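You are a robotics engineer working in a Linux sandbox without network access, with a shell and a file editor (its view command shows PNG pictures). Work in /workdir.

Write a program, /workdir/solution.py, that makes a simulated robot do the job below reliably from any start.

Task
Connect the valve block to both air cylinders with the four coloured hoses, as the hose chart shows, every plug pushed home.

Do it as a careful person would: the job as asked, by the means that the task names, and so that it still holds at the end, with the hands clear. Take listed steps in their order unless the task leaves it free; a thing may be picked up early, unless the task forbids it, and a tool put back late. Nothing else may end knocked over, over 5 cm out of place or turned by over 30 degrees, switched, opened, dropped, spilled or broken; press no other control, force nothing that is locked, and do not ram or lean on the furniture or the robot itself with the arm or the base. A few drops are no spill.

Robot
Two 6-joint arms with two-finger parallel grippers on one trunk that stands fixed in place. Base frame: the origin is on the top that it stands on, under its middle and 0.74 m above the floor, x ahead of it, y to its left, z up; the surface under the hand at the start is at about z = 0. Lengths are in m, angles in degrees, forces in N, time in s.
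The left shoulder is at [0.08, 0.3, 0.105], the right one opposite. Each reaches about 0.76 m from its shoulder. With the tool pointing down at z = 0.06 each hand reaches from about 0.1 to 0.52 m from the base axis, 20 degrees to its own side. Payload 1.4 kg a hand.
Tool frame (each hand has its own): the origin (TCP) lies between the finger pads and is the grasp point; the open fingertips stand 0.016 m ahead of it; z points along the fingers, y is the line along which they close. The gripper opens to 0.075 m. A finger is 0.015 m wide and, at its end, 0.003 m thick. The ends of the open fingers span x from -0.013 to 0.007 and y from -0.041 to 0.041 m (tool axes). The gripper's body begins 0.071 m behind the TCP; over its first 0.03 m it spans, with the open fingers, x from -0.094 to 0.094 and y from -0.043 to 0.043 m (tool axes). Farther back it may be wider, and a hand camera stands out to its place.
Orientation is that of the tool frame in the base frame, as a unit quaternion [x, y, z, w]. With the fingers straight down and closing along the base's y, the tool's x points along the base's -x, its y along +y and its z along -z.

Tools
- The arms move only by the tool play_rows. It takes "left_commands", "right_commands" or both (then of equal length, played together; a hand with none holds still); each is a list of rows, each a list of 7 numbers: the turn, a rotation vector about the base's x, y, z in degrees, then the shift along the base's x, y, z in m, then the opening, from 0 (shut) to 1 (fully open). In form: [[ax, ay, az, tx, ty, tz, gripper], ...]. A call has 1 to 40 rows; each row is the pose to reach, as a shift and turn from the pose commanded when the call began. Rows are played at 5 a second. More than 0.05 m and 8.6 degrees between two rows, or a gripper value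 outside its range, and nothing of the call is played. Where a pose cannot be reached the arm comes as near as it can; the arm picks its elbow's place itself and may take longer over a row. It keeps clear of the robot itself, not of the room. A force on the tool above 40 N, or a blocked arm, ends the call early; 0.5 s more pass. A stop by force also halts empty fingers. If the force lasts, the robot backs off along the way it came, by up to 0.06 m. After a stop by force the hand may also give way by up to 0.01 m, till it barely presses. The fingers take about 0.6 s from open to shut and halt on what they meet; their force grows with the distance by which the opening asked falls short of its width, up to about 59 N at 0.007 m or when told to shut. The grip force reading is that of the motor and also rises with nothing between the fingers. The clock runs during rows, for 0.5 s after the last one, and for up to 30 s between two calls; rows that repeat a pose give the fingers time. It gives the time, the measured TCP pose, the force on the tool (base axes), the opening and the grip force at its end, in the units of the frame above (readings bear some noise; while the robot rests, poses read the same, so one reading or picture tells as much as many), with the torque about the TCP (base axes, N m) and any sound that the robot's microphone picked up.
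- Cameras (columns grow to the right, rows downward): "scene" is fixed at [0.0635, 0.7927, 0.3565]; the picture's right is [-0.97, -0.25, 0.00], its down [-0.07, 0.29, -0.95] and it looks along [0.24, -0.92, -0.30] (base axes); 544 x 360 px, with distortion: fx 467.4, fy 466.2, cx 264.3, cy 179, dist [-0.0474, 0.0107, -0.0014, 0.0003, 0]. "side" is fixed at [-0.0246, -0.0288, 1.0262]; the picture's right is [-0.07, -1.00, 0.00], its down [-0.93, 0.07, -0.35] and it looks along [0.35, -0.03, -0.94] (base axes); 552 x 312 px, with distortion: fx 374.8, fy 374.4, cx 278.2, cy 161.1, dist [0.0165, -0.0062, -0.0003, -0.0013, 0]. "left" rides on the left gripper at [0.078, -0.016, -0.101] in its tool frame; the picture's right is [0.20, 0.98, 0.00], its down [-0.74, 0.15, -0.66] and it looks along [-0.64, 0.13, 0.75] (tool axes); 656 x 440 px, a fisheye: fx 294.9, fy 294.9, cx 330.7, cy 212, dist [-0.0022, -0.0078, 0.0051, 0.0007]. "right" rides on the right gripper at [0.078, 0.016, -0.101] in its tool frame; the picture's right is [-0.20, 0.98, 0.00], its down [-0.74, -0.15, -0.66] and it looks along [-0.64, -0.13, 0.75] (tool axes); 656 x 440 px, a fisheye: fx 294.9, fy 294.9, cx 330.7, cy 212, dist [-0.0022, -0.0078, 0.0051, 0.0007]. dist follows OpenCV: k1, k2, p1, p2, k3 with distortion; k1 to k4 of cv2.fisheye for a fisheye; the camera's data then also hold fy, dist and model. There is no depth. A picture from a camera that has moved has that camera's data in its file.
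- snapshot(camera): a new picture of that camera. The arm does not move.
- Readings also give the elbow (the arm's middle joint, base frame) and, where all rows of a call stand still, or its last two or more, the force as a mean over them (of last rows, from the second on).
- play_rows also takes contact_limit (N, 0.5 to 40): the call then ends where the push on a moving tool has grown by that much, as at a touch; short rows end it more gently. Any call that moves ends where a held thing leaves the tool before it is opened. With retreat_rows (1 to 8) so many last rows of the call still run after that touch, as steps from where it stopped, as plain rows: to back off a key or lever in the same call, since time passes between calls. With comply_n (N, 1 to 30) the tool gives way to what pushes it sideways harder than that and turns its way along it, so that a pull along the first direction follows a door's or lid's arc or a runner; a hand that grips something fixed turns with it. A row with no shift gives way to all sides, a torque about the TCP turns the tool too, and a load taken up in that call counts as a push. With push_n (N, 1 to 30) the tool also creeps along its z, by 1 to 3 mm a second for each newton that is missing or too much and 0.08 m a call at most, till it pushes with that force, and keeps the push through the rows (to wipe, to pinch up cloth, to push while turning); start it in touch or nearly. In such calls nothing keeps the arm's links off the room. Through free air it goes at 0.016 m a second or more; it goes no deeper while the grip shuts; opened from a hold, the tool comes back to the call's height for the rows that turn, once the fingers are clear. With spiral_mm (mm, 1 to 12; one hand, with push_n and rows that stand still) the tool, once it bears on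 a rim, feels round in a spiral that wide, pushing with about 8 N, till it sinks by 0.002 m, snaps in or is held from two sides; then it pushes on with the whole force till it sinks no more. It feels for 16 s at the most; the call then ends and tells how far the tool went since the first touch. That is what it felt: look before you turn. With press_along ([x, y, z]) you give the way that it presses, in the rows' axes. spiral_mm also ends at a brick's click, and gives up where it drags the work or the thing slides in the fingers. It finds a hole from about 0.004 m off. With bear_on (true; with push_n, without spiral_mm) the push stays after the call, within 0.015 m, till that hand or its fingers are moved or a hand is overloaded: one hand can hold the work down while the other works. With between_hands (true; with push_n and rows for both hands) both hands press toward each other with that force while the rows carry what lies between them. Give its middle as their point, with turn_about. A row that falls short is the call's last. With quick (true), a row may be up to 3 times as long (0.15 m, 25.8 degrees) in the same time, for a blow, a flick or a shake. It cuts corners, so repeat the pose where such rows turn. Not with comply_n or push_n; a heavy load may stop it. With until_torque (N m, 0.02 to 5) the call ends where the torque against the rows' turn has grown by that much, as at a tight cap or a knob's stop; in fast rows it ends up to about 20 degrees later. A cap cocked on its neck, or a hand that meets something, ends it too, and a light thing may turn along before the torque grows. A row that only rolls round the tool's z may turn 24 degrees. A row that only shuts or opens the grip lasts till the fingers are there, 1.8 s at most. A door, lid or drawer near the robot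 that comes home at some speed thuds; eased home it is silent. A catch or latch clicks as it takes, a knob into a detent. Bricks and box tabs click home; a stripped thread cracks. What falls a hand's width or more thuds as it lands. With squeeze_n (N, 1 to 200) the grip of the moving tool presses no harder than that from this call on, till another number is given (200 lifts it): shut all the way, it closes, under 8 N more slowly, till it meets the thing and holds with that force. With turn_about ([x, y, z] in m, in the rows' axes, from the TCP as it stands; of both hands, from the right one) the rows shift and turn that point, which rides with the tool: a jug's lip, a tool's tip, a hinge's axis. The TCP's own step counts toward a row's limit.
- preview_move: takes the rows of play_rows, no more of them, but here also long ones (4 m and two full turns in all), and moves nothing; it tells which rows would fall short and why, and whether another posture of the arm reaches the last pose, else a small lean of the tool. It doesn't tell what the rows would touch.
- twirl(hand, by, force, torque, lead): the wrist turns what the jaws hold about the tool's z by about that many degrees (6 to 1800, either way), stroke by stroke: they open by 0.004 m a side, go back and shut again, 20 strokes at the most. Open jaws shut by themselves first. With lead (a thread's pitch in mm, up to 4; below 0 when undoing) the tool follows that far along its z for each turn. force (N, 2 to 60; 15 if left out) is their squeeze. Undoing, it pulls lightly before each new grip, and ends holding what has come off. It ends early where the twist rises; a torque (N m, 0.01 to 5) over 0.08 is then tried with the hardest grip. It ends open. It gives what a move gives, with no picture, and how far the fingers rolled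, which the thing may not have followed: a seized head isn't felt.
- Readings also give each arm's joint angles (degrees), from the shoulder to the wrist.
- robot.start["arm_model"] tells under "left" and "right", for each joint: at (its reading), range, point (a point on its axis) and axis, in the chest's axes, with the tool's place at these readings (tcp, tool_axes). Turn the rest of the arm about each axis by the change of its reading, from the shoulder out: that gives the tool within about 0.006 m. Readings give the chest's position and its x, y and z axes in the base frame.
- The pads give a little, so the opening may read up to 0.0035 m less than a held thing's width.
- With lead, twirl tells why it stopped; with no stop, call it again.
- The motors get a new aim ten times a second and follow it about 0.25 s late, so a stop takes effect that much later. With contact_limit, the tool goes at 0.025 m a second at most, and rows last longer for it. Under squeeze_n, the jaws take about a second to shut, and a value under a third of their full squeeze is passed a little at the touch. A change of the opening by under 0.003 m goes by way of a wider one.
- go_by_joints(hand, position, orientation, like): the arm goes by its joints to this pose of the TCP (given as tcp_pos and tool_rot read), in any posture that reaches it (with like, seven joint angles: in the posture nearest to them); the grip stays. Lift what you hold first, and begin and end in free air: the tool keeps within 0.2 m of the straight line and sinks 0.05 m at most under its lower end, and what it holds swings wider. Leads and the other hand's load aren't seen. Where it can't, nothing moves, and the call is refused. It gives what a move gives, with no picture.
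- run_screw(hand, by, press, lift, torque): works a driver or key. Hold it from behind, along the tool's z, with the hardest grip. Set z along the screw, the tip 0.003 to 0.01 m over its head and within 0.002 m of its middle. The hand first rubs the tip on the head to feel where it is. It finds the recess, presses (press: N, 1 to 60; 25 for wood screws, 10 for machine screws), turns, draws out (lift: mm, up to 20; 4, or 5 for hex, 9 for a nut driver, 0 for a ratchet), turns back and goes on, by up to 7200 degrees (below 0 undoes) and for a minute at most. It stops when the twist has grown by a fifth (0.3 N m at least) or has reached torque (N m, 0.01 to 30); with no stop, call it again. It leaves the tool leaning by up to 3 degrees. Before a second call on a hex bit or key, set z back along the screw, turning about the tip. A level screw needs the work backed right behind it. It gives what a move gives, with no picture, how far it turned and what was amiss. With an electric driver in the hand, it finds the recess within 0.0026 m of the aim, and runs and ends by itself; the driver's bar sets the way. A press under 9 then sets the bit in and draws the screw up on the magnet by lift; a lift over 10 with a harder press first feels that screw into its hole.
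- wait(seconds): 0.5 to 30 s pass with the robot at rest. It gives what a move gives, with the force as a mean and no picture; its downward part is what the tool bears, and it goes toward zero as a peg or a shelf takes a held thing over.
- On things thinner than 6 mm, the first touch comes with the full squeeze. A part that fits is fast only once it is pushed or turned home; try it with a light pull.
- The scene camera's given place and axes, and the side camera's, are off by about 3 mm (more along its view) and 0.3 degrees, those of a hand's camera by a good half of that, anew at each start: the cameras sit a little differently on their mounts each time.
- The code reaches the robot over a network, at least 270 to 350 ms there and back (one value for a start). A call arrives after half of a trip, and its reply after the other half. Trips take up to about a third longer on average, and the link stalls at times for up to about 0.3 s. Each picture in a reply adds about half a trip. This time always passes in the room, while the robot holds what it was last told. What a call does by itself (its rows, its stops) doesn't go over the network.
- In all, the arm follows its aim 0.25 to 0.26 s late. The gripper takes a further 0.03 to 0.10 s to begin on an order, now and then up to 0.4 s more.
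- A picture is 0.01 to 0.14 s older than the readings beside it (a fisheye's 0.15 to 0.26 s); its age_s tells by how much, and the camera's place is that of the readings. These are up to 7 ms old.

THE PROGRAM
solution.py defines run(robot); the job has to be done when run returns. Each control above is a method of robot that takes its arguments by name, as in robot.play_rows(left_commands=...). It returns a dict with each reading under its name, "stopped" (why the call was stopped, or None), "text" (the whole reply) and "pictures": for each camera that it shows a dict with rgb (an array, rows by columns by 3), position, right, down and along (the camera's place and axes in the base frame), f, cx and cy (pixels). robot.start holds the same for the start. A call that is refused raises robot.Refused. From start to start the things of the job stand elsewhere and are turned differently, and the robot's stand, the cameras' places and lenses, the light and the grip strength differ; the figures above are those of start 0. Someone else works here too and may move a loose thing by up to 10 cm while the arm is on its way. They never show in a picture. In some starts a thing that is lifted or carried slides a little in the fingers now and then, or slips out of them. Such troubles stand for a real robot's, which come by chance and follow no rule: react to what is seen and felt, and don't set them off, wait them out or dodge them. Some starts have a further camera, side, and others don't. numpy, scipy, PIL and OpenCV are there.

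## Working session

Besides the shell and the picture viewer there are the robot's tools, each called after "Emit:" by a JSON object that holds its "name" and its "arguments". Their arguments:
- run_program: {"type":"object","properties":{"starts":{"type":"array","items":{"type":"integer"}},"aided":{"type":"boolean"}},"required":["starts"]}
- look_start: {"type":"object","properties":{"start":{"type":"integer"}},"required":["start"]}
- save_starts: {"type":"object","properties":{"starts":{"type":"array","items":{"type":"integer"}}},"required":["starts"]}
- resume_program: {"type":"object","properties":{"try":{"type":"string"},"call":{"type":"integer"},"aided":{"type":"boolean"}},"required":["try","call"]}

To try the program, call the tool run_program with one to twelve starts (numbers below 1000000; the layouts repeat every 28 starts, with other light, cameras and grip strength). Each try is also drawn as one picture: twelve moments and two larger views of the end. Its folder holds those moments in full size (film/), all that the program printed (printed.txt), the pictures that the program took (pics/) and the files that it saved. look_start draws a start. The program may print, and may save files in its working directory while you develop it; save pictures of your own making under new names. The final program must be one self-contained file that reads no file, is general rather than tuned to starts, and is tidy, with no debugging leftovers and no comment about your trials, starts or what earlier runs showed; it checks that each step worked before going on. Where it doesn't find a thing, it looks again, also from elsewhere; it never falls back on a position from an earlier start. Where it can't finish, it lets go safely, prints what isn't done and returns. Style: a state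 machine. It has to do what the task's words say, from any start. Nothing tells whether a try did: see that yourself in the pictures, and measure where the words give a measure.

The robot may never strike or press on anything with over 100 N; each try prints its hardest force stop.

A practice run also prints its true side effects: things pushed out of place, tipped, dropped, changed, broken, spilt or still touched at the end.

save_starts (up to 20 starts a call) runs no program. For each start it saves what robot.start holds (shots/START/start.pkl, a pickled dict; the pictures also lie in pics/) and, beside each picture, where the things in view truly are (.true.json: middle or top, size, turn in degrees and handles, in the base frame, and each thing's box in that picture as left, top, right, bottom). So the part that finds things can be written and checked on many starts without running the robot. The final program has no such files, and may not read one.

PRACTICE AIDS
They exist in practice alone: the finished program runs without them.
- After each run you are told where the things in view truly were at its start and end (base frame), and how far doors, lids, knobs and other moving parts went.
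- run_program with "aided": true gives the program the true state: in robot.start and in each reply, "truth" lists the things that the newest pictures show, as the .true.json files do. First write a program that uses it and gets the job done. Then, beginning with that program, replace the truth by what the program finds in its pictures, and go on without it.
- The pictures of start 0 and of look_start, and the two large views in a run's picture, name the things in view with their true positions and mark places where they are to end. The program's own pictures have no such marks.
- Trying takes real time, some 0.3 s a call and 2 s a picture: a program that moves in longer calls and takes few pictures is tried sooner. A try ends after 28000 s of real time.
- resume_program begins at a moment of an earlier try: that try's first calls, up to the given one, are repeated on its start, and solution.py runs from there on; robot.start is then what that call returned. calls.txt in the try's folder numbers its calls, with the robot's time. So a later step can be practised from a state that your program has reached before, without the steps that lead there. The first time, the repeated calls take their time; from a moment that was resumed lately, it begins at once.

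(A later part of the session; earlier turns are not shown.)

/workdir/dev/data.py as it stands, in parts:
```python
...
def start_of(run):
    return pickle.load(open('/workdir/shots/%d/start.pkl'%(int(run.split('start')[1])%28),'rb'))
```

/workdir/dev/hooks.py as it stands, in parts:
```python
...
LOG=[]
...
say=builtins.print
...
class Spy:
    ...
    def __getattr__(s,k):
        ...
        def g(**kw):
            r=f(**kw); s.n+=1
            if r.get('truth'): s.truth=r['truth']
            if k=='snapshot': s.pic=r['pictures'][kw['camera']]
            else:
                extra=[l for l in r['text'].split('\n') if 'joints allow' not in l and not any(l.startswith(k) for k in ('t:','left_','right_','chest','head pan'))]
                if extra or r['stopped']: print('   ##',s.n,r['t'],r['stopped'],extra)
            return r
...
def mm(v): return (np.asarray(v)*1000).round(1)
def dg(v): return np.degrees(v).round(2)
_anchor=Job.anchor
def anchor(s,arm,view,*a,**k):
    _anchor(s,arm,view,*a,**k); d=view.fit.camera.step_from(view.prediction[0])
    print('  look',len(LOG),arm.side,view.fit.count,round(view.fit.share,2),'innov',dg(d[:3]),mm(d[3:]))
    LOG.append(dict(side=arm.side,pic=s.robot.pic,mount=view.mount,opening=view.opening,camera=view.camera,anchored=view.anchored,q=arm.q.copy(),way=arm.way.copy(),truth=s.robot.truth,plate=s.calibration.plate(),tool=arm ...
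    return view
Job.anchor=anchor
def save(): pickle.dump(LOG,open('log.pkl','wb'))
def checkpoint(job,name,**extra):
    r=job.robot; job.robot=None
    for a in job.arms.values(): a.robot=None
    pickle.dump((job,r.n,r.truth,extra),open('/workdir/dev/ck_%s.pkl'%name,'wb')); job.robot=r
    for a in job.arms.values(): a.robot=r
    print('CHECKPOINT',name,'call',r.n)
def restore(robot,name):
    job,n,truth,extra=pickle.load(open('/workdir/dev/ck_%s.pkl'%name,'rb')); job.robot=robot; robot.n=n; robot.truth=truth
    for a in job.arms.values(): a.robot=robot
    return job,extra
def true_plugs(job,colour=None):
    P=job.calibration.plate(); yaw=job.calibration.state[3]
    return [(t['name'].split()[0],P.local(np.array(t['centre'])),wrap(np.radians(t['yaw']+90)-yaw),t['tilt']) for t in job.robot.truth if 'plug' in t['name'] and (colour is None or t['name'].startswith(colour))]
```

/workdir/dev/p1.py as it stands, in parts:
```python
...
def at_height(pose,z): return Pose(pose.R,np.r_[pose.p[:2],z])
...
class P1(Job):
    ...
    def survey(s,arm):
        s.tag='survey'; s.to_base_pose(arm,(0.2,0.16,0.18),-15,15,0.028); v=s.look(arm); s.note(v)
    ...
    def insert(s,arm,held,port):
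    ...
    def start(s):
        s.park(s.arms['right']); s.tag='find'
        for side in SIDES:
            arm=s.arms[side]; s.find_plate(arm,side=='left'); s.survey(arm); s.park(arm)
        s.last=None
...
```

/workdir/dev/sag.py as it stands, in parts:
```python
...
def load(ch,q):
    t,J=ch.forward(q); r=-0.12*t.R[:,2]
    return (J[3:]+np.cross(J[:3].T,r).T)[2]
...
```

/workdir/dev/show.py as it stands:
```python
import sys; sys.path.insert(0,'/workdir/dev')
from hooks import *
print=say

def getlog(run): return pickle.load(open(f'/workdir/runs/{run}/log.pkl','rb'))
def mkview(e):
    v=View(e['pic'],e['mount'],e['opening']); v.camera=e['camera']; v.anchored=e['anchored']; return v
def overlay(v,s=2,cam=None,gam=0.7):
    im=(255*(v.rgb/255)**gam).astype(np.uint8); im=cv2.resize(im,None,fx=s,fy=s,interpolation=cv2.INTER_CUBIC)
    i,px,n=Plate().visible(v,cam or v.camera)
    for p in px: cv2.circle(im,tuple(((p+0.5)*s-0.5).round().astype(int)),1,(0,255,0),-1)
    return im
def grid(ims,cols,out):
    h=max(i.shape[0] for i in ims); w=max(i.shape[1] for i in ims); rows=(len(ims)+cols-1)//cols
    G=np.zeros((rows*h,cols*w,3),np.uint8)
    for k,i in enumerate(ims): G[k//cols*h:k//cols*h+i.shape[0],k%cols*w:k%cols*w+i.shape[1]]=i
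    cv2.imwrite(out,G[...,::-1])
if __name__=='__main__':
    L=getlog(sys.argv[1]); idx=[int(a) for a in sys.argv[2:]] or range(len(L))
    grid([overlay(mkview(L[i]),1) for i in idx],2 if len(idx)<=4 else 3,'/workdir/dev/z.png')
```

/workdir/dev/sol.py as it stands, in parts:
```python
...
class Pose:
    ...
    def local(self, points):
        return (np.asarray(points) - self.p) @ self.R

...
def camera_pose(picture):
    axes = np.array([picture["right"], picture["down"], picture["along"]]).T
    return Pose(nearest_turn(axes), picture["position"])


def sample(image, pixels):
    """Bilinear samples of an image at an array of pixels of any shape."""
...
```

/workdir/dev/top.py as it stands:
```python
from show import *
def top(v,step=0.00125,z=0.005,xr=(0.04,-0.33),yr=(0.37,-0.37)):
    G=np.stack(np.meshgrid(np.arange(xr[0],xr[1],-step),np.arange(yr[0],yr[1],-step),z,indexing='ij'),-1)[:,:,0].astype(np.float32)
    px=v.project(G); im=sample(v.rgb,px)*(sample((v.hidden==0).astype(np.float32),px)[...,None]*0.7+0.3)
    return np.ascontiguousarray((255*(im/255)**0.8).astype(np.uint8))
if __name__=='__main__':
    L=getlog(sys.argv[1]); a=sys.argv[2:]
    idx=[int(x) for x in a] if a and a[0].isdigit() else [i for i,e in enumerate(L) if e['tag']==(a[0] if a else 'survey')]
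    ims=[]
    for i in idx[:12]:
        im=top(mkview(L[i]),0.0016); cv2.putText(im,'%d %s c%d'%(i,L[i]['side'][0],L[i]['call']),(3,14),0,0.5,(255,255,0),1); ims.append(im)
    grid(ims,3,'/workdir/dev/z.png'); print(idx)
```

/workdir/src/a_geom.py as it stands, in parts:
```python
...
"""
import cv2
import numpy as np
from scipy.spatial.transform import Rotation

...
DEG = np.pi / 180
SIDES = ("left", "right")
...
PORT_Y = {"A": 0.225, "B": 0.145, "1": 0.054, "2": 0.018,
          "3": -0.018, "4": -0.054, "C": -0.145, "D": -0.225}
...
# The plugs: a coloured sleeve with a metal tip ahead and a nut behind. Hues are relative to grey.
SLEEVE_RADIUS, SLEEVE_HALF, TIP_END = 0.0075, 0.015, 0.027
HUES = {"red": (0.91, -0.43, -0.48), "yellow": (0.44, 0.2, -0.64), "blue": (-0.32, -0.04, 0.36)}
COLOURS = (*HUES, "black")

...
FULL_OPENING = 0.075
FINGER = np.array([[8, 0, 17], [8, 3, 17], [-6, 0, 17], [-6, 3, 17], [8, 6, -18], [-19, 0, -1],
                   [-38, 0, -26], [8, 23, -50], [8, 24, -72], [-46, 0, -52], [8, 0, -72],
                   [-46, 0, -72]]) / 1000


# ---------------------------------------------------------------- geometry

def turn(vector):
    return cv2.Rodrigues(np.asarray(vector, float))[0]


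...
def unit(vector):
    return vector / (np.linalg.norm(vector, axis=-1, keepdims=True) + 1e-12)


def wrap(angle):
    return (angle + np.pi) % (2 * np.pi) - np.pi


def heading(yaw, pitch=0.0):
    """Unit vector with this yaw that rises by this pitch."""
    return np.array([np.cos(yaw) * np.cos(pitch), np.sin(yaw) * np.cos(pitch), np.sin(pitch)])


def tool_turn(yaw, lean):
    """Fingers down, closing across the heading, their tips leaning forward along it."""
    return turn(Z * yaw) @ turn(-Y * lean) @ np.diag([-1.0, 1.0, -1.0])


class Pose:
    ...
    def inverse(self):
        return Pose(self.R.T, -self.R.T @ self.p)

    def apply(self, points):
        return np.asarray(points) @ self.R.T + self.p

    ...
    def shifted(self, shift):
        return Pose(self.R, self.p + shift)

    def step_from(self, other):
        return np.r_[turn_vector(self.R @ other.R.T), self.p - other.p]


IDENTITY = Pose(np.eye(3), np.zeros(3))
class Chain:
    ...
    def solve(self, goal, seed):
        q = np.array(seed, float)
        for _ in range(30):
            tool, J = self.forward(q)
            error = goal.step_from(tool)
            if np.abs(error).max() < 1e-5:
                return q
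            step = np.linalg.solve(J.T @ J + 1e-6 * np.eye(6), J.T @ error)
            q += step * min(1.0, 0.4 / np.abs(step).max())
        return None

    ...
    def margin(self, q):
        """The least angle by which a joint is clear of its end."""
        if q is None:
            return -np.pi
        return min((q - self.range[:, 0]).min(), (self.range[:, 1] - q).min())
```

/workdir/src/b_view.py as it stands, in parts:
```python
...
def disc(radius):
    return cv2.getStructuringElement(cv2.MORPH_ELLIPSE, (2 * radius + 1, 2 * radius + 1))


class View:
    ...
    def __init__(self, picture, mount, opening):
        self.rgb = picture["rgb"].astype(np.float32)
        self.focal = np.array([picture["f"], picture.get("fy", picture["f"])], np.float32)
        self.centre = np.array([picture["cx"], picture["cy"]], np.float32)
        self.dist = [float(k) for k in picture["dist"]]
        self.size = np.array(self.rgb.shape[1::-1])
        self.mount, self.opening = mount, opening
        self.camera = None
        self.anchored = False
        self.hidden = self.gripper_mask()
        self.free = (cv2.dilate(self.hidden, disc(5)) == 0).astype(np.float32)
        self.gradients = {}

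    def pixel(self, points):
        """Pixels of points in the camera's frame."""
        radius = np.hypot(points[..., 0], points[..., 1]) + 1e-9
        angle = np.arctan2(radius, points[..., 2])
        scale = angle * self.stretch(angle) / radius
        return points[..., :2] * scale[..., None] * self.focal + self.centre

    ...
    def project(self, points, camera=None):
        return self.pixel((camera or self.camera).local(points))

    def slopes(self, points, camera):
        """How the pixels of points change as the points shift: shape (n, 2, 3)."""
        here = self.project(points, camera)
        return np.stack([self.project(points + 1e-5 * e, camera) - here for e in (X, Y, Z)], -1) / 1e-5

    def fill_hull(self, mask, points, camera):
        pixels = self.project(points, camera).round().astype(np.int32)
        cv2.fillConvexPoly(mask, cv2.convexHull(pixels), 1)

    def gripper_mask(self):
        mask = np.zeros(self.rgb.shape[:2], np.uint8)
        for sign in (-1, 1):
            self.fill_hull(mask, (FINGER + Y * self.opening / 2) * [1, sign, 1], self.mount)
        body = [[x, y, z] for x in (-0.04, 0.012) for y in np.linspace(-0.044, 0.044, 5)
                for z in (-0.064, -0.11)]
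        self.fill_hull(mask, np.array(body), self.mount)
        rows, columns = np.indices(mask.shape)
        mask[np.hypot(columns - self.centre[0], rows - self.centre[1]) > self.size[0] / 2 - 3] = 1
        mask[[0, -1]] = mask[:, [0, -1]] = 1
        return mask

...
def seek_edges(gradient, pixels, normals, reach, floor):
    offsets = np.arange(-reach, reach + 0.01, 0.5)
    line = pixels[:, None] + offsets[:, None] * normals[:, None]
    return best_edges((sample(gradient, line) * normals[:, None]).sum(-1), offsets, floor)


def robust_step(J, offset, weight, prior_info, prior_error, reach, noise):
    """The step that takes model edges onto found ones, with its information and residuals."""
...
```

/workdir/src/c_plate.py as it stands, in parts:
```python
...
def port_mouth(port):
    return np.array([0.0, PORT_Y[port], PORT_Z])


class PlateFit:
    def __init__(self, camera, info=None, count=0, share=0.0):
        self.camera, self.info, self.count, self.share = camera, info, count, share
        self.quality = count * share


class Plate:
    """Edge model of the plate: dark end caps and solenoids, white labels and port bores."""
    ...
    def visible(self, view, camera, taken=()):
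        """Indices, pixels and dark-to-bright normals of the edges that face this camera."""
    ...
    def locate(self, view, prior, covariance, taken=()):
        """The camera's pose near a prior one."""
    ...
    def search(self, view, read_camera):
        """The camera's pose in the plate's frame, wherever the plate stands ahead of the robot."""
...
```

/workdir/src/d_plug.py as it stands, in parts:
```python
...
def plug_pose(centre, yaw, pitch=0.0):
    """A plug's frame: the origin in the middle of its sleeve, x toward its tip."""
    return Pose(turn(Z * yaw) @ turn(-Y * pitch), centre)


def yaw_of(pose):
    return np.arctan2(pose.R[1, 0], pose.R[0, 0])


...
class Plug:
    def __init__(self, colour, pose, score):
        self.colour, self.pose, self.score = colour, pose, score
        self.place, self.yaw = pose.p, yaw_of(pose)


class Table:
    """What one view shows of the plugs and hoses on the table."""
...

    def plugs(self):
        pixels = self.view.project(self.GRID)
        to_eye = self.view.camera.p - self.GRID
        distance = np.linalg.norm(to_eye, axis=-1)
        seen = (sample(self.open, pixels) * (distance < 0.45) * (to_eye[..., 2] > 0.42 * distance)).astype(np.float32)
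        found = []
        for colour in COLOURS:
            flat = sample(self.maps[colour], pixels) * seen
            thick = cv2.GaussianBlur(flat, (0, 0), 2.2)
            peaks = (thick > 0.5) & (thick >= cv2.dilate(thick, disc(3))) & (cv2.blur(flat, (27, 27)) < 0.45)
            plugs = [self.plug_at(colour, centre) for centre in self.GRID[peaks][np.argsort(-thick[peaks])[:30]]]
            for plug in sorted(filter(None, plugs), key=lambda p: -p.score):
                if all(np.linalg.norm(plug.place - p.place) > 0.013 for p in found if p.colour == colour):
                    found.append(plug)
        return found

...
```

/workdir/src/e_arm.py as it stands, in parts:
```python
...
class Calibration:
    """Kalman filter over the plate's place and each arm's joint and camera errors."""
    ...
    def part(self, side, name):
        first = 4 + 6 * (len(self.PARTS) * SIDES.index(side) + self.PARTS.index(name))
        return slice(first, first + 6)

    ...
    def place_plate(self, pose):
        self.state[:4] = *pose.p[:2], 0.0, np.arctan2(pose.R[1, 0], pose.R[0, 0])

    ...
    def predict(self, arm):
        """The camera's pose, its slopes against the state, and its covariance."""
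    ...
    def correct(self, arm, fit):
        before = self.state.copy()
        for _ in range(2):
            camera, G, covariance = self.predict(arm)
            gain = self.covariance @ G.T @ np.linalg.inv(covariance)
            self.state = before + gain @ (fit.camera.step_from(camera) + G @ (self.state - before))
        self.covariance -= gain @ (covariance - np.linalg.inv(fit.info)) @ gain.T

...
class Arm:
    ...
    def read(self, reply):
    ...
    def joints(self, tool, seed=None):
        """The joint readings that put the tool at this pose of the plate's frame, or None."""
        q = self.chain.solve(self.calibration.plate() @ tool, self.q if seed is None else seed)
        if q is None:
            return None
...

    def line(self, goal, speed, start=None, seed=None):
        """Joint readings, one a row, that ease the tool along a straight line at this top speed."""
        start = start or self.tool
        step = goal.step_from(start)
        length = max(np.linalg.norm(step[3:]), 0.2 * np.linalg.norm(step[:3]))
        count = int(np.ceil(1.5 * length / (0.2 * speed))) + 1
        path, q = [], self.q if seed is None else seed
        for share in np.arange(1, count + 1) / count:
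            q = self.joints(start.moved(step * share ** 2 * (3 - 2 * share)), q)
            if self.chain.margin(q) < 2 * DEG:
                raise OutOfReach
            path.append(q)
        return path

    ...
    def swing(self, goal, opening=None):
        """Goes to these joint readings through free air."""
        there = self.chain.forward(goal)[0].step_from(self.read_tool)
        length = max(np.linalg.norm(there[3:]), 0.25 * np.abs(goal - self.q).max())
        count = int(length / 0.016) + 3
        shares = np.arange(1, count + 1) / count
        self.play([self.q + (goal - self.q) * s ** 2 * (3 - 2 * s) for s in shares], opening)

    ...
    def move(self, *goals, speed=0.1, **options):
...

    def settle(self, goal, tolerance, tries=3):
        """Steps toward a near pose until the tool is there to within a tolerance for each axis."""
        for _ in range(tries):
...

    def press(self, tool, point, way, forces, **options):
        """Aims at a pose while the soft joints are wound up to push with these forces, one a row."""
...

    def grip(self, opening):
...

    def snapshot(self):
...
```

View /workdir/dev/z.png

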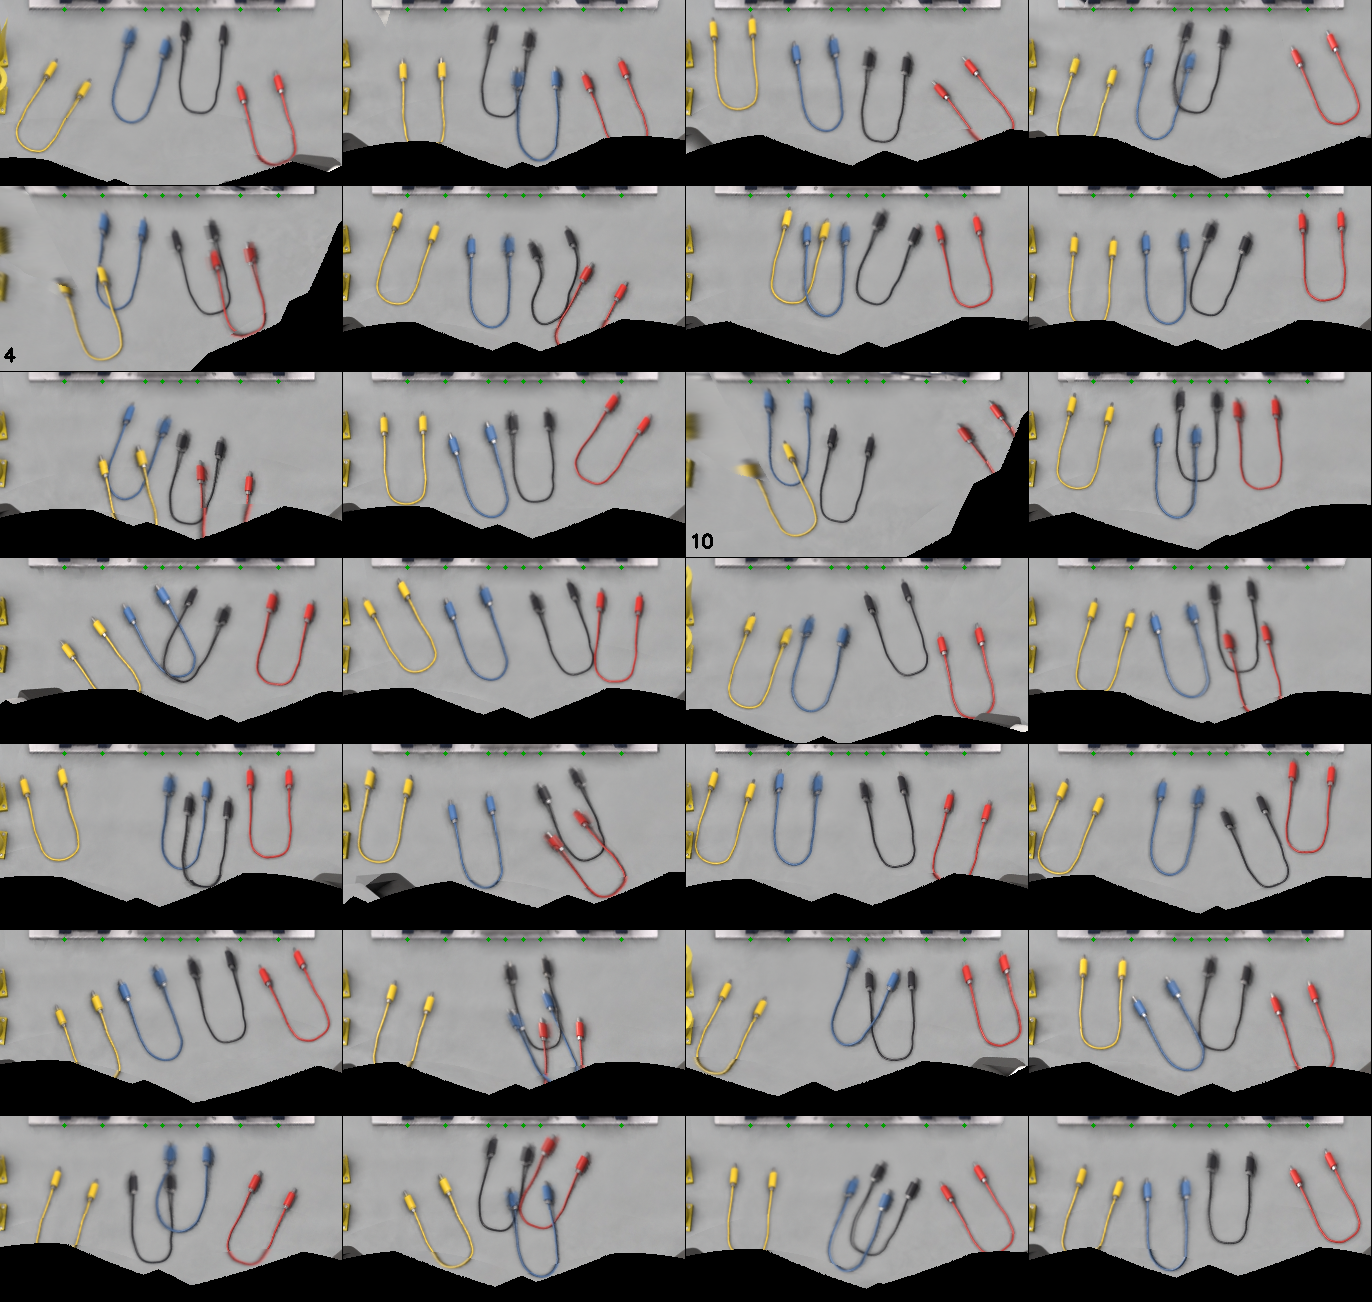

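```bash
cd /workdir/dev; python3 - <<'E'
import pickle,numpy as np,cv2
from show import *
ims=[]
for k in (0,4,10):
    s=pickle.load(open(f'/workdir/shots/{k}/start.pkl','rb'))
    if 'side' not in s['pictures']: print(k,'no side'); continue
    p=s['pictures']['side']; cam=camera_pose(p); st=0.002
    G=np.stack(np.meshgrid(np.arange(0.7,-0.15,-st),np.arange(0.45,-0.45,-st),0.0,indexing='ij'),-1)[:,:,0]
    l=cam.local(G); px=l[...,:2]/l[...,2:]*p['f']+[p['cx'],p['cy']]
    im=np.ascontiguousarray(sample(p['rgb'],px.astype(np.float32)))
    for x in np.arange(-0.1,0.7,0.1):
        for y in np.arange(-0.4,0.41,0.1): cv2.circle(im,(int((0.45-y)/st),int((0.7-x)/st)),2 if abs(x)+abs(y)>0.01 else 4,(255,0,255),-1)
    ims.append(im)
grid(ims,3,'z.png')
E
```

```text
(no output)
```

View /workdir/dev/z.png

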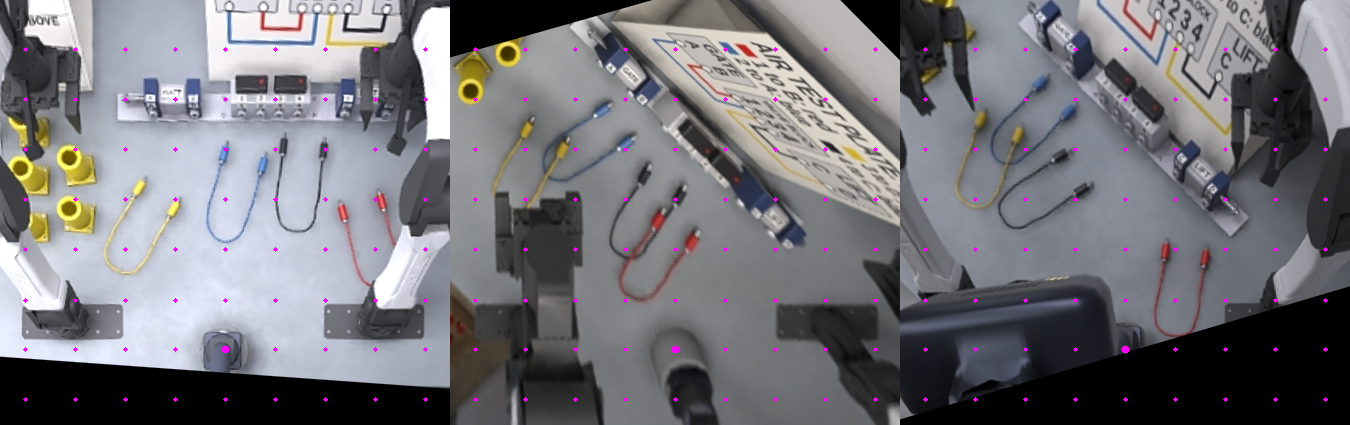

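```bash
cd /workdir && rm src/d_vheld.py && python3 - <<'E'
s=open('src/a_geom.py').read()
s=s.replace('''import cv2
import numpy as np
''','''from dataclasses import dataclass
from enum import Enum, auto
from itertools import combinations, product

import cv2
import numpy as np
''')
s=s.replace('''FINGER = np.array(''','''GRASP_OPENING = 0.023
FINGER = np.array(''')
s=s.replace('''[-46, 0, -72]]) / 1000
''','''[-46, 0, -72]]) / 1000
BODY = np.array([[x, y, -0.071] for x in (-0.046, 0.012) for y in (-0.044, 0.044)])
CAMERA = np.array([[x, y, -0.085] for x in (0.05, 0.094) for y in (-0.033, 0.033)])
''')
s=s.replace('''    def step_from(self, other):''','''    def at_height(self, z):
        return Pose(self.R, np.r_[self.p[:2], z])

    def step_from(self, other):''')
s=s.replace('''            if np.abs(error).max() < 1e-5:
                return q
''','''            if np.abs(error).max() < 1e-5:
                return np.r_[q[:5], wrap(q[5])]
''')
open('src/a_geom.py','w').write(s)

s=open('src/d_plug.py').read()
s=s.replace('''    def plugs(self):
        pixels = self.view.project(self.GRID)
        to_eye = self.view.camera.p - self.GRID
        distance = np.linalg.norm(to_eye, axis=-1)
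        seen = (sample(self.open, pixels) * (distance < 0.45) * (to_eye[..., 2] > 0.42 * distance)).astype(np.float32)
        found = []
''','''    def sharpness(self, points):
        """How well each point is seen: 0 if hidden or too far off, else more the nearer it is."""
        to_eye = self.view.camera.p - points
        distance = np.linalg.norm(to_eye, axis=-1)
        seen = (sample(self.open, self.view.project(points)) > 0.5) & (to_eye[..., 2] > 0.42 * distance)
        return (seen * np.maximum(0.46 - distance, 0)).astype(np.float32)

    def plugs(self):
        pixels, seen = self.view.project(self.GRID), self.sharpness(self.GRID) > 0
        found = []
''')
s+='''

class PlugModel:
    """Edge model of a plug seen from close behind. Its pose is in the camera's frame."""

    # The colour channels in which each sleeve is darkest.
    DARKEST = {"red": (0, 0.5, 0.5), "yellow": (0, 0, 1), "blue": (1, 0, 0), "black": (0.45, 0.45, 0.1)}
    # Arcs of the sleeve's two rims, the nut and the hose: x, radius, angles, 1 if bright outside.
    ARCS = ((-0.0143, 0.0068, (-40, -27, -15, 195, 207, 220), 1),
            (0.0147, 0.0071, range(42, 140, 12), 1),
            (-0.0143, 0.0051, range(30, 151, 24), -1),
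            (-0.02, 0.002, range(10, 171, 40), 1))

    def __init__(self, colour, view, pose):
        self.mix, self.view, self.prior = self.DARKEST[colour], view, pose
        self.visible = (1 - view.fingers).astype(np.float32)

    def outline(self, pose):
        """Points on the plug's edges, with the way along each edge and toward its bright side."""
        axis = pose.R[:, 0]
        side = unit(np.cross(pose.p, axis))
        near = np.cross(side, axis)
        edges = [(x * axis + sign * 0.0072 * side, axis, sign * side)
                 for x in (-0.0125, -0.0105, -0.0085) for sign in (-1, 1)]
        for x, radius, angles, bright in self.ARCS:
            for angle in np.radians(angles):
                out = np.cos(angle) * side + np.sin(angle) * near
                edges.append((x * axis + radius * out, np.cross(axis, out), bright * out))
        points, along, bright = (np.array(column) for column in zip(*edges))
        return points + pose.p, along, bright

    def likely_poses(self, slide, pitches):
        """The ways in which the plug may have slid and pitched that best suit the picture."""
        prior, across = self.prior, self.prior.R[:, 1]
        points, along, bright = self.outline(prior)
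        normals = self.view.edges(points, along, bright, IDENTITY)[1]
        gradient = self.view.gradient(1.2, self.mix) * self.visible[..., None]
        shifts, guesses = np.linspace(-1, 1, 31)[:, None] * slide, []
        for pitch in pitches:
            turned = (points - prior.p) @ turn(across * pitch).T + prior.p
            found = sample(gradient, self.view.pixel(turned + shifts[:, None]))
            score = np.clip((found * normals).sum(-1), -0.04, 0.08).sum(1)
            guesses.append((score.max(), prior.moved(np.r_[across * pitch, shifts[score.argmax()]])))
        return [pose for _, pose in sorted(guesses, key=lambda guess: -guess[0])[:3]]

    def refine(self, pose, info):
        for reach in (4, 3, 2):
            points, along, bright = self.outline(pose)
            pixels, normals = self.view.edges(points, along, bright, IDENTITY)
            offset, weight = seek_edges(self.view.gradient(0.7, self.mix), pixels, normals, reach, 0.025)
            seen = sample(self.visible, pixels) > 0.5
            shift = np.einsum("nk,nkj->nj", normals, self.view.slopes(points, IDENTITY))
            J = np.c_[np.cross(points - pose.p, shift), shift]
            step, _, residual = robust_step(J, offset, weight * seen, info, pose.step_from(self.prior), reach, 1.0)
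            pose = pose.moved(step)
        return (weight * (np.abs(residual) < 1))[seen].sum() / max(seen.sum(), 24), pose

    def fit(self, turns, shifts, slide, pitches):
        """The share of edges found, and the pose; turns and shifts are its spread in its own axes."""
        axes = np.kron(np.eye(2), self.prior.R)
        info = axes @ np.diag(np.r_[np.radians(turns), shifts] ** -2.0) @ axes.T
        starts = [self.prior] + self.likely_poses(slide, np.radians(pitches))
        return max((self.refine(pose, info) for pose in starts), key=lambda fit: fit[0])

    def fit_held(self, turns, shifts):
        slide = 0.009 * unit(np.cross(self.prior.R[:, 1], self.prior.p))
        return self.fit(turns, shifts, slide, range(-24, 25, 3))

    def fit_in_port(self):
        return self.fit((0.1, 3, 3), (0.01, 0.0007, 0.0005), 0.011 * self.prior.R[:, 0], [0])
'''
open('src/d_plug.py','w').write(s)

s=open('src/b_view.py').read()
s=s.replace('''        self.hidden = self.gripper_mask()
        self.free = (cv2.dilate(self.hidden, disc(5)) == 0).astype(np.float32)
''','''        self.fingers = self.finger_mask()
        self.free = (cv2.dilate(self.fingers | self.rim_mask(), disc(5)) == 0).astype(np.float32)
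''')
s=s.replace('''    def gripper_mask(self):
        mask = np.zeros(self.rgb.shape[:2], np.uint8)
        for sign in (-1, 1):
            self.fill_hull(mask, (FINGER + Y * self.opening / 2) * [1, sign, 1], self.mount)
        body''','''    def finger_mask(self):
        mask = np.zeros(self.rgb.shape[:2], np.uint8)
        for sign in (-1, 1):
            self.fill_hull(mask, (FINGER + Y * (self.opening / 2 + 0.001)) * [1, sign, 1], self.mount)
        return mask

    def rim_mask(self):
        """The gripper's body and the black rim of the picture."""
        mask = np.zeros(self.rgb.shape[:2], np.uint8)
        body''')
open('src/b_view.py','w').write(s)

s=open('src/c_plate.py').read()
s=s.replace('''class PlateFit:''','''def in_port(port, depth):
    """The pose of a plug whose tip is this deep in a port."""
    return Pose(np.eye(3), port_mouth(port) + X * (depth - TIP_END))


class PlateFit:''')
open('src/c_plate.py','w').write(s)

s=open('src/a_geom.py').read()
s=s.replace('''SLEEVE_RADIUS, SLEEVE_HALF, TIP_END = 0.0075, 0.015, 0.027
''','''SLEEVE_RADIUS, SLEEVE_HALF, TIP_END = 0.0075, 0.015, 0.027
HOME_DEPTH = TIP_END - SLEEVE_HALF
''')
open('src/a_geom.py','w').write(s)

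s=open('src/e_arm.py').read()
s=s.replace('''    def line(self, goal, speed''','''    def reaches(self, *tools):
        return all(self.chain.margin(self.joints(tool, self.chain.home)) > 5 * DEG for tool in tools)

    def line(self, goal, speed''')
s=s.replace('''        """Goes to these joint readings through free air."""
''','''        """Goes to these joint readings through free air."""
        if self.chain.margin(goal) < 2 * DEG:
            raise OutOfReach
''')
open('src/e_arm.py','w').write(s)
E
sed -i 's/(v.hidden==0).astype(np.float32)/v.free/' dev/top.py
cat > src/f_plan.py <<'E'


# ---------------------------------------------------------------- planning

class Survey:
    """What is known of the table: the loose plugs, where hoses lie and where something tall stands."""

    GRID = Table.GRID
    TALL_Z = 0.055

    def __init__(self):
        self.plugs = []
        self.sharpness = np.zeros(self.GRID.shape[:2], np.float32)
        self.hoses = {colour: np.full_like(self.sharpness, 0.1) for colour in COLOURS}
        self.tall, self.tall_seen = np.ones_like(self.sharpness), np.zeros_like(self.sharpness)

    def value(self, grid_map, points):
        return sample(grid_map, ((points[..., :2] - self.GRID[0, 0, :2]) / Table.STEP)[..., ::-1])

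    def age(self, moved_colour):
        """After a hose has been handled, newer pictures overrule all that is known."""
        self.plugs = [plug for plug in self.plugs if plug.colour != moved_colour]
        self.sharpness *= 0.01
        for plug in self.plugs:
            plug.sharpness *= 0.01

    def add(self, table):
        low, high = self.GRID * [1, 1, 0] + Z * 0.004, self.GRID * [1, 1, 0] + Z * self.TALL_Z
        sharpness = table.sharpness(low)
        better = sharpness > self.sharpness
        self.sharpness[better] = sharpness[better]
        for colour in COLOURS:
            self.hoses[colour][better] = table.amount(colour, low[better])[0]
        amount, seen = table.amount("yellow", high)
        bulky = cv2.morphologyEx(cv2.morphologyEx(np.uint8(amount > 0.3), cv2.MORPH_CLOSE, disc(1)),
                                 cv2.MORPH_OPEN, disc(5))
        self.tall[cv2.erode(np.uint8(seen), disc(6)) > bulky] = 0
        self.tall_seen[bulky > 0] = 1
        self.add_plugs(table)

    def add_plugs(self, table):
        outline = np.array([[x, y, 0] for x in (-0.025, 0, 0.022) for y in (-0.012, 0.012)])
        self.plugs = [plug for plug in self.plugs
                      if table.sharpness(plug.pose.apply(outline)).min() < plug.sharpness + 0.02]
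        for plug in table.plugs():
            plug.sharpness = float(table.sharpness(plug.pose.apply(outline)).mean())
            same = [other for other in self.plugs
                    if other.colour == plug.colour and np.linalg.norm(other.place - plug.place) < 0.02]
            if all(other.sharpness * other.score < plug.sharpness * plug.score for other in same):
                self.plugs = [other for other in self.plugs if other not in same] + [plug]

    def near_tall(self, points, cells):
        return self.value(cv2.dilate(self.tall * self.tall_seen, disc(cells)), points) > 0.5

    def best_plugs(self, colour, count):
        """The surest loose plugs of a colour, from left to right."""
        plugs = [plug for plug in self.plugs if plug.colour == colour and not self.near_tall(plug.place, 3)]
        return sorted(sorted(plugs, key=lambda plug: -plug.score)[:count], key=lambda plug: -plug.place[1])

    def clutter(self, colour, points):
        """How much of other hoses lies at these points, along the last but one axis."""
        return self.value(np.max([self.hoses[other] for other in COLOURS if other != colour], 0), points).mean(-1)


def solid(corners):
    """Points all over a convex part."""
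    return np.array([a + (b - a) * share for a, b in combinations(corners, 2) for share in np.linspace(0, 1, 6)])


@dataclass(frozen=True)
class Grasp:
    """How a plug is taken: the tool's lean, how far behind the sleeve's middle, and which way round."""
    lean: float
    back: float = 0.004
    reverse: bool = False

    @property
    def on_hose(self):
        return self.back > 2 * SLEEVE_HALF

    def tool(self, plug_pose):
        R = tool_turn(yaw_of(plug_pose) + np.pi * self.reverse, self.lean * DEG)
        place = plug_pose.apply(-X * self.back)
        return Pose(R, place - Z * (SLEEVE_RADIUS + R[2] @ FINGER[0]))


@dataclass
class Errand:
    """An arm takes a plug to a port, or, with no port, lays it down at a spot."""
    arm: Arm
    plug: Plug
    grasp: Grasp
    port: str = None
    spot: Pose = None


class Planner:
    """Chooses the next errand. Hoses keep their U shape: the plugs of one never pass each other."""

    HAND = np.vstack([solid(FINGER + Y * GRASP_OPENING / 2) * [1, sign, 1] for sign in (-1, 1)]
                     + [solid(BODY), solid(CAMERA)])
    FOOTPRINT = np.array([[x, y, 0] for x in np.linspace(-0.012, 0.012, 7) for y in np.linspace(-0.016, 0.016, 9)])
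    PLUGGING_GRASPS = {Grasp(20): 0.0, Grasp(15): 0.1, Grasp(26): 0.1, Grasp(20, 0.01): 0.25}
    SHIFTING_GRASPS = {**PLUGGING_GRASPS, Grasp(6): 0.3, Grasp(34): 0.3, Grasp(10, -0.008): 0.4,
                       Grasp(10, 0.042): 0.8, Grasp(20, 0.055): 0.9,
                       Grasp(8, 0.0, True): 0.8, Grasp(8, 0.045, True): 1.2}
    NARROWEST, WIDEST = 0.045, 0.29

    def __init__(self, job):
        self.job, self.survey = job, job.survey
        self.failures = []

    def collides(self, tool, taken):
        """Whether the open hand would touch the plate, the chart, a plugged-in plug or anything tall."""
        points, plate = tool.apply(self.HAND), self.job.plate
        low = np.vstack([plate.low, *(port_mouth(port) - [0.045, 0.008, 0.008] for port in taken), [0.09, -1, 0]])
        high = np.vstack([plate.high, *(port_mouth(port) + [0.0, 0.008, 0.008] for port in taken), [1, 1, 1]])
        if ((points[:, None] > low - 0.0015) & (points[:, None] < high + 0.0015)).all(2).any():
            return True
        flat = self.job.calibration.plate().apply(points)[:, None, :2]
        if (np.linalg.norm(flat - [[0, 0], [0.06, 0.3], [0.06, -0.3]], axis=-1) < 0.065).any():
            return True
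        return bool(self.survey.near_tall(points[(points[:, 2] < 0.078) & (points[:, 0] < 0)], 4).any())

    def can_go(self, arm, tool, taken):
        return not self.collides(tool, taken) and arm.reaches(tool, tool.at_height(0.1))

    def grasp_cost(self, plug, grasp):
        clutter = self.survey.clutter(plug.colour, plug.pose.apply(self.FOOTPRINT - X * grasp.back))
        failed = [1.0 if other == grasp else 0.3 for colour, place, other in self.failures
                  if colour == plug.colour and np.linalg.norm(place - plug.place) < 0.025]
        return self.SHIFTING_GRASPS[grasp] + 4 * float(clutter) + sum(failed)

    def takings(self, plug, grasps):
        """The arms and grasps that can take a plug, with their costs, the best first."""
        found = []
        for cost, grasp in sorted(((self.grasp_cost(plug, g), g) for g in grasps), key=lambda pair: pair[0]):
            for arm in self.job.arms.values():
                if self.can_go(arm, grasp.tool(plug.pose), self.job.plugged):
                    stretch = np.linalg.norm(arm.joints(grasp.tool(plug.pose), arm.chain.home) - arm.chain.home)
                    found.append((cost + 0.1 * stretch + 0.05 * (arm is not self.job.arm), arm, grasp))
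        return sorted(found, key=lambda taking: taking[0])

    def untidiness(self, places, port, partner):
        """The cost of bringing a plug to these places while its partner stays where it is."""
        if partner is None:
            return np.zeros(places.shape[:-1])
        place, partner_port = partner
        aside = (places[..., 1] - place[1]) * np.sign(PORT_Y[port] - PORT_Y[partner_port])
        apart = np.linalg.norm(places[..., :2] - place[:2], axis=-1)
        return 40 * np.maximum(self.NARROWEST - aside, 0) + 25 * np.maximum(apart - self.WIDEST, 0)

    def in_the_way(self, port, plug):
        """The other loose plugs that could not be taken any more once this port is filled."""
        return [other for other in self.job.loose_plugs() if other is not plug and other.place[0] > -0.1
                and self.collides(Grasp(20).tool(other.pose), [port])
                and not self.collides(Grasp(20).tool(other.pose), [])]

    def plugging(self, plug, port, partner):
        for cost, arm, grasp in self.takings(plug, self.PLUGGING_GRASPS):
            if self.can_go(arm, grasp.tool(in_port(port, HOME_DEPTH)), self.job.plugged):
                cost += float(self.untidiness(in_port(port, 0).p, port, partner))
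                return cost + 3 * len(self.in_the_way(port, plug)), Errand(arm, plug, grasp, port)
        return np.inf, None

    def spots(self, plug, port, partner, eager):
        """Free places for a plug with their costs, the best first; if eager, near to its port."""
        places = np.stack(np.meshgrid(np.arange(-0.25, -0.085, 0.01), np.arange(-0.3, 0.301, 0.01), SLEEVE_RADIUS),
                          -1).reshape(-1, 3)
        moved = np.linalg.norm(places - plug.place, axis=1)
        cost = 6 * self.survey.clutter(plug.colour, places[:, None] + self.FOOTPRINT * [2.5, 1.4, 1])
        cost += self.untidiness(places, port, partner) + 2 * np.abs(places[:, 0] + 0.13) + 2 * (moved < 0.04)
        cost += 8 * np.abs(places[:, 1] - PORT_Y[port]) if eager else 5 * moved
        for other in self.job.loose_plugs():
            if other is not plug:
                cost += 40 * np.maximum(0.05 - np.linalg.norm(places - other.place, axis=1), 0)
        return [(cost[k], places[k]) for k in np.argsort(cost)[:240:3]]

    def laying(self, arm, plug, grasp, spots):
        """The best of these spots at which this arm can lay the plug down, with its cost."""
        for yaw in np.radians([0, 40, -40, 80, -80]):
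            for cost, place in spots:
                if self.can_go(arm, grasp.tool(plug_pose(place, yaw)), self.job.plugged):
                    return cost + abs(yaw), plug_pose(place, yaw)
        return np.inf, None

    def shifting(self, plug, port, partner, eager):
        spots, best, arms = self.spots(plug, port, partner, eager), (np.inf, None), []
        for cost, arm, grasp in self.takings(plug, self.SHIFTING_GRASPS):
            if arm not in arms:
                spot_cost, spot = self.laying(arm, plug, grasp, spots)
                best = min(best, (cost + spot_cost, Errand(arm, plug, grasp, spot=spot)), key=lambda o: o[0])
                arms += [arm] if spot else []
        return best

    def jobs(self, colour):
        """For each loose plug of a colour: its port, and the place and port of its partner."""
        plugs, ports = self.job.loose_plugs(colour), self.job.free_ports(colour)
        if len(plugs) == 2:
            return [(plugs[k], ports[k], (plugs[1 - k].place, ports[1 - k])) for k in range(2)]
        return [(plug, min(ports, key=lambda port: abs(PORT_Y[port] - plug.place[1])), None) for plug in plugs]

    def options(self, colour):
        """The errands that bring a hose on, with their costs."""
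        options = []
        for plug, port, partner in self.jobs(colour):
            options.append(self.plugging(plug, port, partner))
            if options[-1][0] < 1:
                continue
            cost, errand = self.shifting(plug, port, partner, True)
            options.append((cost + 2 - 8 * abs(plug.place[1] - PORT_Y[port]) + 1.2, errand))
            for other in self.in_the_way(port, plug):
                their_job = next(job for job in self.jobs(other.colour) if job[0] is other)
                cost, errand = self.shifting(*their_job, False)
                options.append((cost + 1.5, errand))
        return options

    def choose(self):
        """The cheapest errand; hoses with the least way to go come first."""
        ways = {colour: max(abs(plug.place[1] - PORT_Y[port]) for plug, port, _ in self.jobs(colour))
                for colour in COLOURS if self.jobs(colour)}
        best = (np.inf, None)
        for colour in sorted(ways, key=ways.get):
            wait = 10 * ways[colour]
            if wait < best[0]:
                best = min([best] + [(cost + wait, errand) for cost, errand in self.options(colour)],
                           key=lambda option: option[0])
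        return best[1]
E
cat > src/g_job.py <<'E'


# ---------------------------------------------------------------- the job

class State(Enum):
    FIND_PLATE = auto()
    READ_CHART = auto()
    SURVEY = auto()
    HOVER = auto()
    GRASP = auto()
    LIFT = auto()
    LAY_DOWN = auto()
    ALIGN = auto()
    ENTER = auto()
    PUSH_HOME = auto()
    RELEASE = auto()
    LET_GO = auto()
    INSPECT = auto()
    FINISH = auto()


class Lost(Exception):
    """The plug has left the fingers, or the arm was stopped."""


class Job:
    # Poses of the left hand in the base frame, mirrored for the right: place, yaw and lean.
    PARK = ((0.22, 0.36, 0.19), 0, 18)
    PLATE_LOOKS = (((0.22, 0.12, 0.17), -10, 14), ((0.2, 0.2, 0.18), -35, 18), ((0.2, 0.05, 0.18), -20, 18))
    TABLE_LOOKS = ((((0.2, 0.24, 0.17), -10, 6), ((0.22, 0.07, 0.17), -25, 8)),
                   (((0.3, 0.3, 0.14), -30, 5), ((0.3, -0.04, 0.14), -40, 5), ((0.17, 0.12, 0.15), 10, -5)))
    # Where the tip is aimed, try by try, from the middle of the port: y and z in mm.
    AIMS = ((0, 0.3), (0, 0.3), (0, 2), (0, -1.5), (2, 0.5), (-2, 0.5), (0, 4), (0, -3.5))
    HOVER_Z, CARRY_Z, CLEAR_Z = 0.095, 0.075, 0.11
    MOST_ERRANDS = 45

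    def __init__(self, robot):
        self.robot = robot
        self.plate = Plate()
        self.calibration = Calibration()
        self.arms = {side: Arm(robot, side, self.calibration) for side in SIDES}
        self.arm = self.arms["right"]
        self.survey = Survey()
        self.planner = Planner(self)
        self.chart = {}
        self.plugged = {}
        self.errand = None
        self.errands = 0
        self.held = None

    def run(self):
        state = State.FIND_PLATE
        while state is not State.FINISH:
            try:
                state = getattr(self, state.name.lower())()
            except (Lost, OutOfReach):
                state = State.FINISH if state is State.LET_GO else State.LET_GO
        self.finish()

    # What is known.

    def free_ports(self, colour):
        return sorted((port for port in self.chart[colour] if port not in self.plugged), key=lambda p: -PORT_Y[p])

    def loose_plugs(self, colour=None):
        return [plug for each in ([colour] if colour else self.chart)
                for plug in self.survey.best_plugs(each, len(self.free_ports(each)))]

    def all_plugs_known(self):
        return sum(plug.score > 0.5 for plug in self.loose_plugs()) + len(self.plugged) == len(PORT_Y)

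    # Looking.

    def anchor(self, view, learn=True):
        """Works out the camera's pose from the plate in the picture, else from the arm's readings."""
        camera, _, covariance = self.calibration.predict(self.arm)
        loaded = np.diag([1 * DEG] * 3 + [0.003] * 3) ** 2 * (not learn)
        fit = self.plate.locate(view, camera, covariance + loaded, self.plugged)
        view.anchored = fit.share > 0.6 and fit.count > 50
        view.camera = fit.camera if view.anchored else camera
        view.fit, view.prediction = fit, (camera, _, covariance)
        if view.anchored and learn:
            self.calibration.correct(self.arm, fit)
        return view

    def look(self, learn=True):
        return self.anchor(self.arm.snapshot(), learn)

    def look_at_table(self):
        table = Table(self.look(), self.plugged)
        self.survey.add(table)
        return table

    def look_at_plug(self):
        """Looks at the plate and the held plug, which may have slid in the fingers."""
        view = self.look()
        share, pose = PlugModel(self.errand.plug.colour, view, self.held).fit_held((0.1, 8, 0.3), (0.002, 0.0002, 0.002))
        step = pose.step_from(self.held)
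        self.note("held", share, step)
        if share > 0.45 and (np.linalg.norm(step[:3]) > 2 * DEG or np.linalg.norm(np.cross(step[3:], unit(pose.p))) > 0.0005):
            self.held = pose
        return share > 0.45

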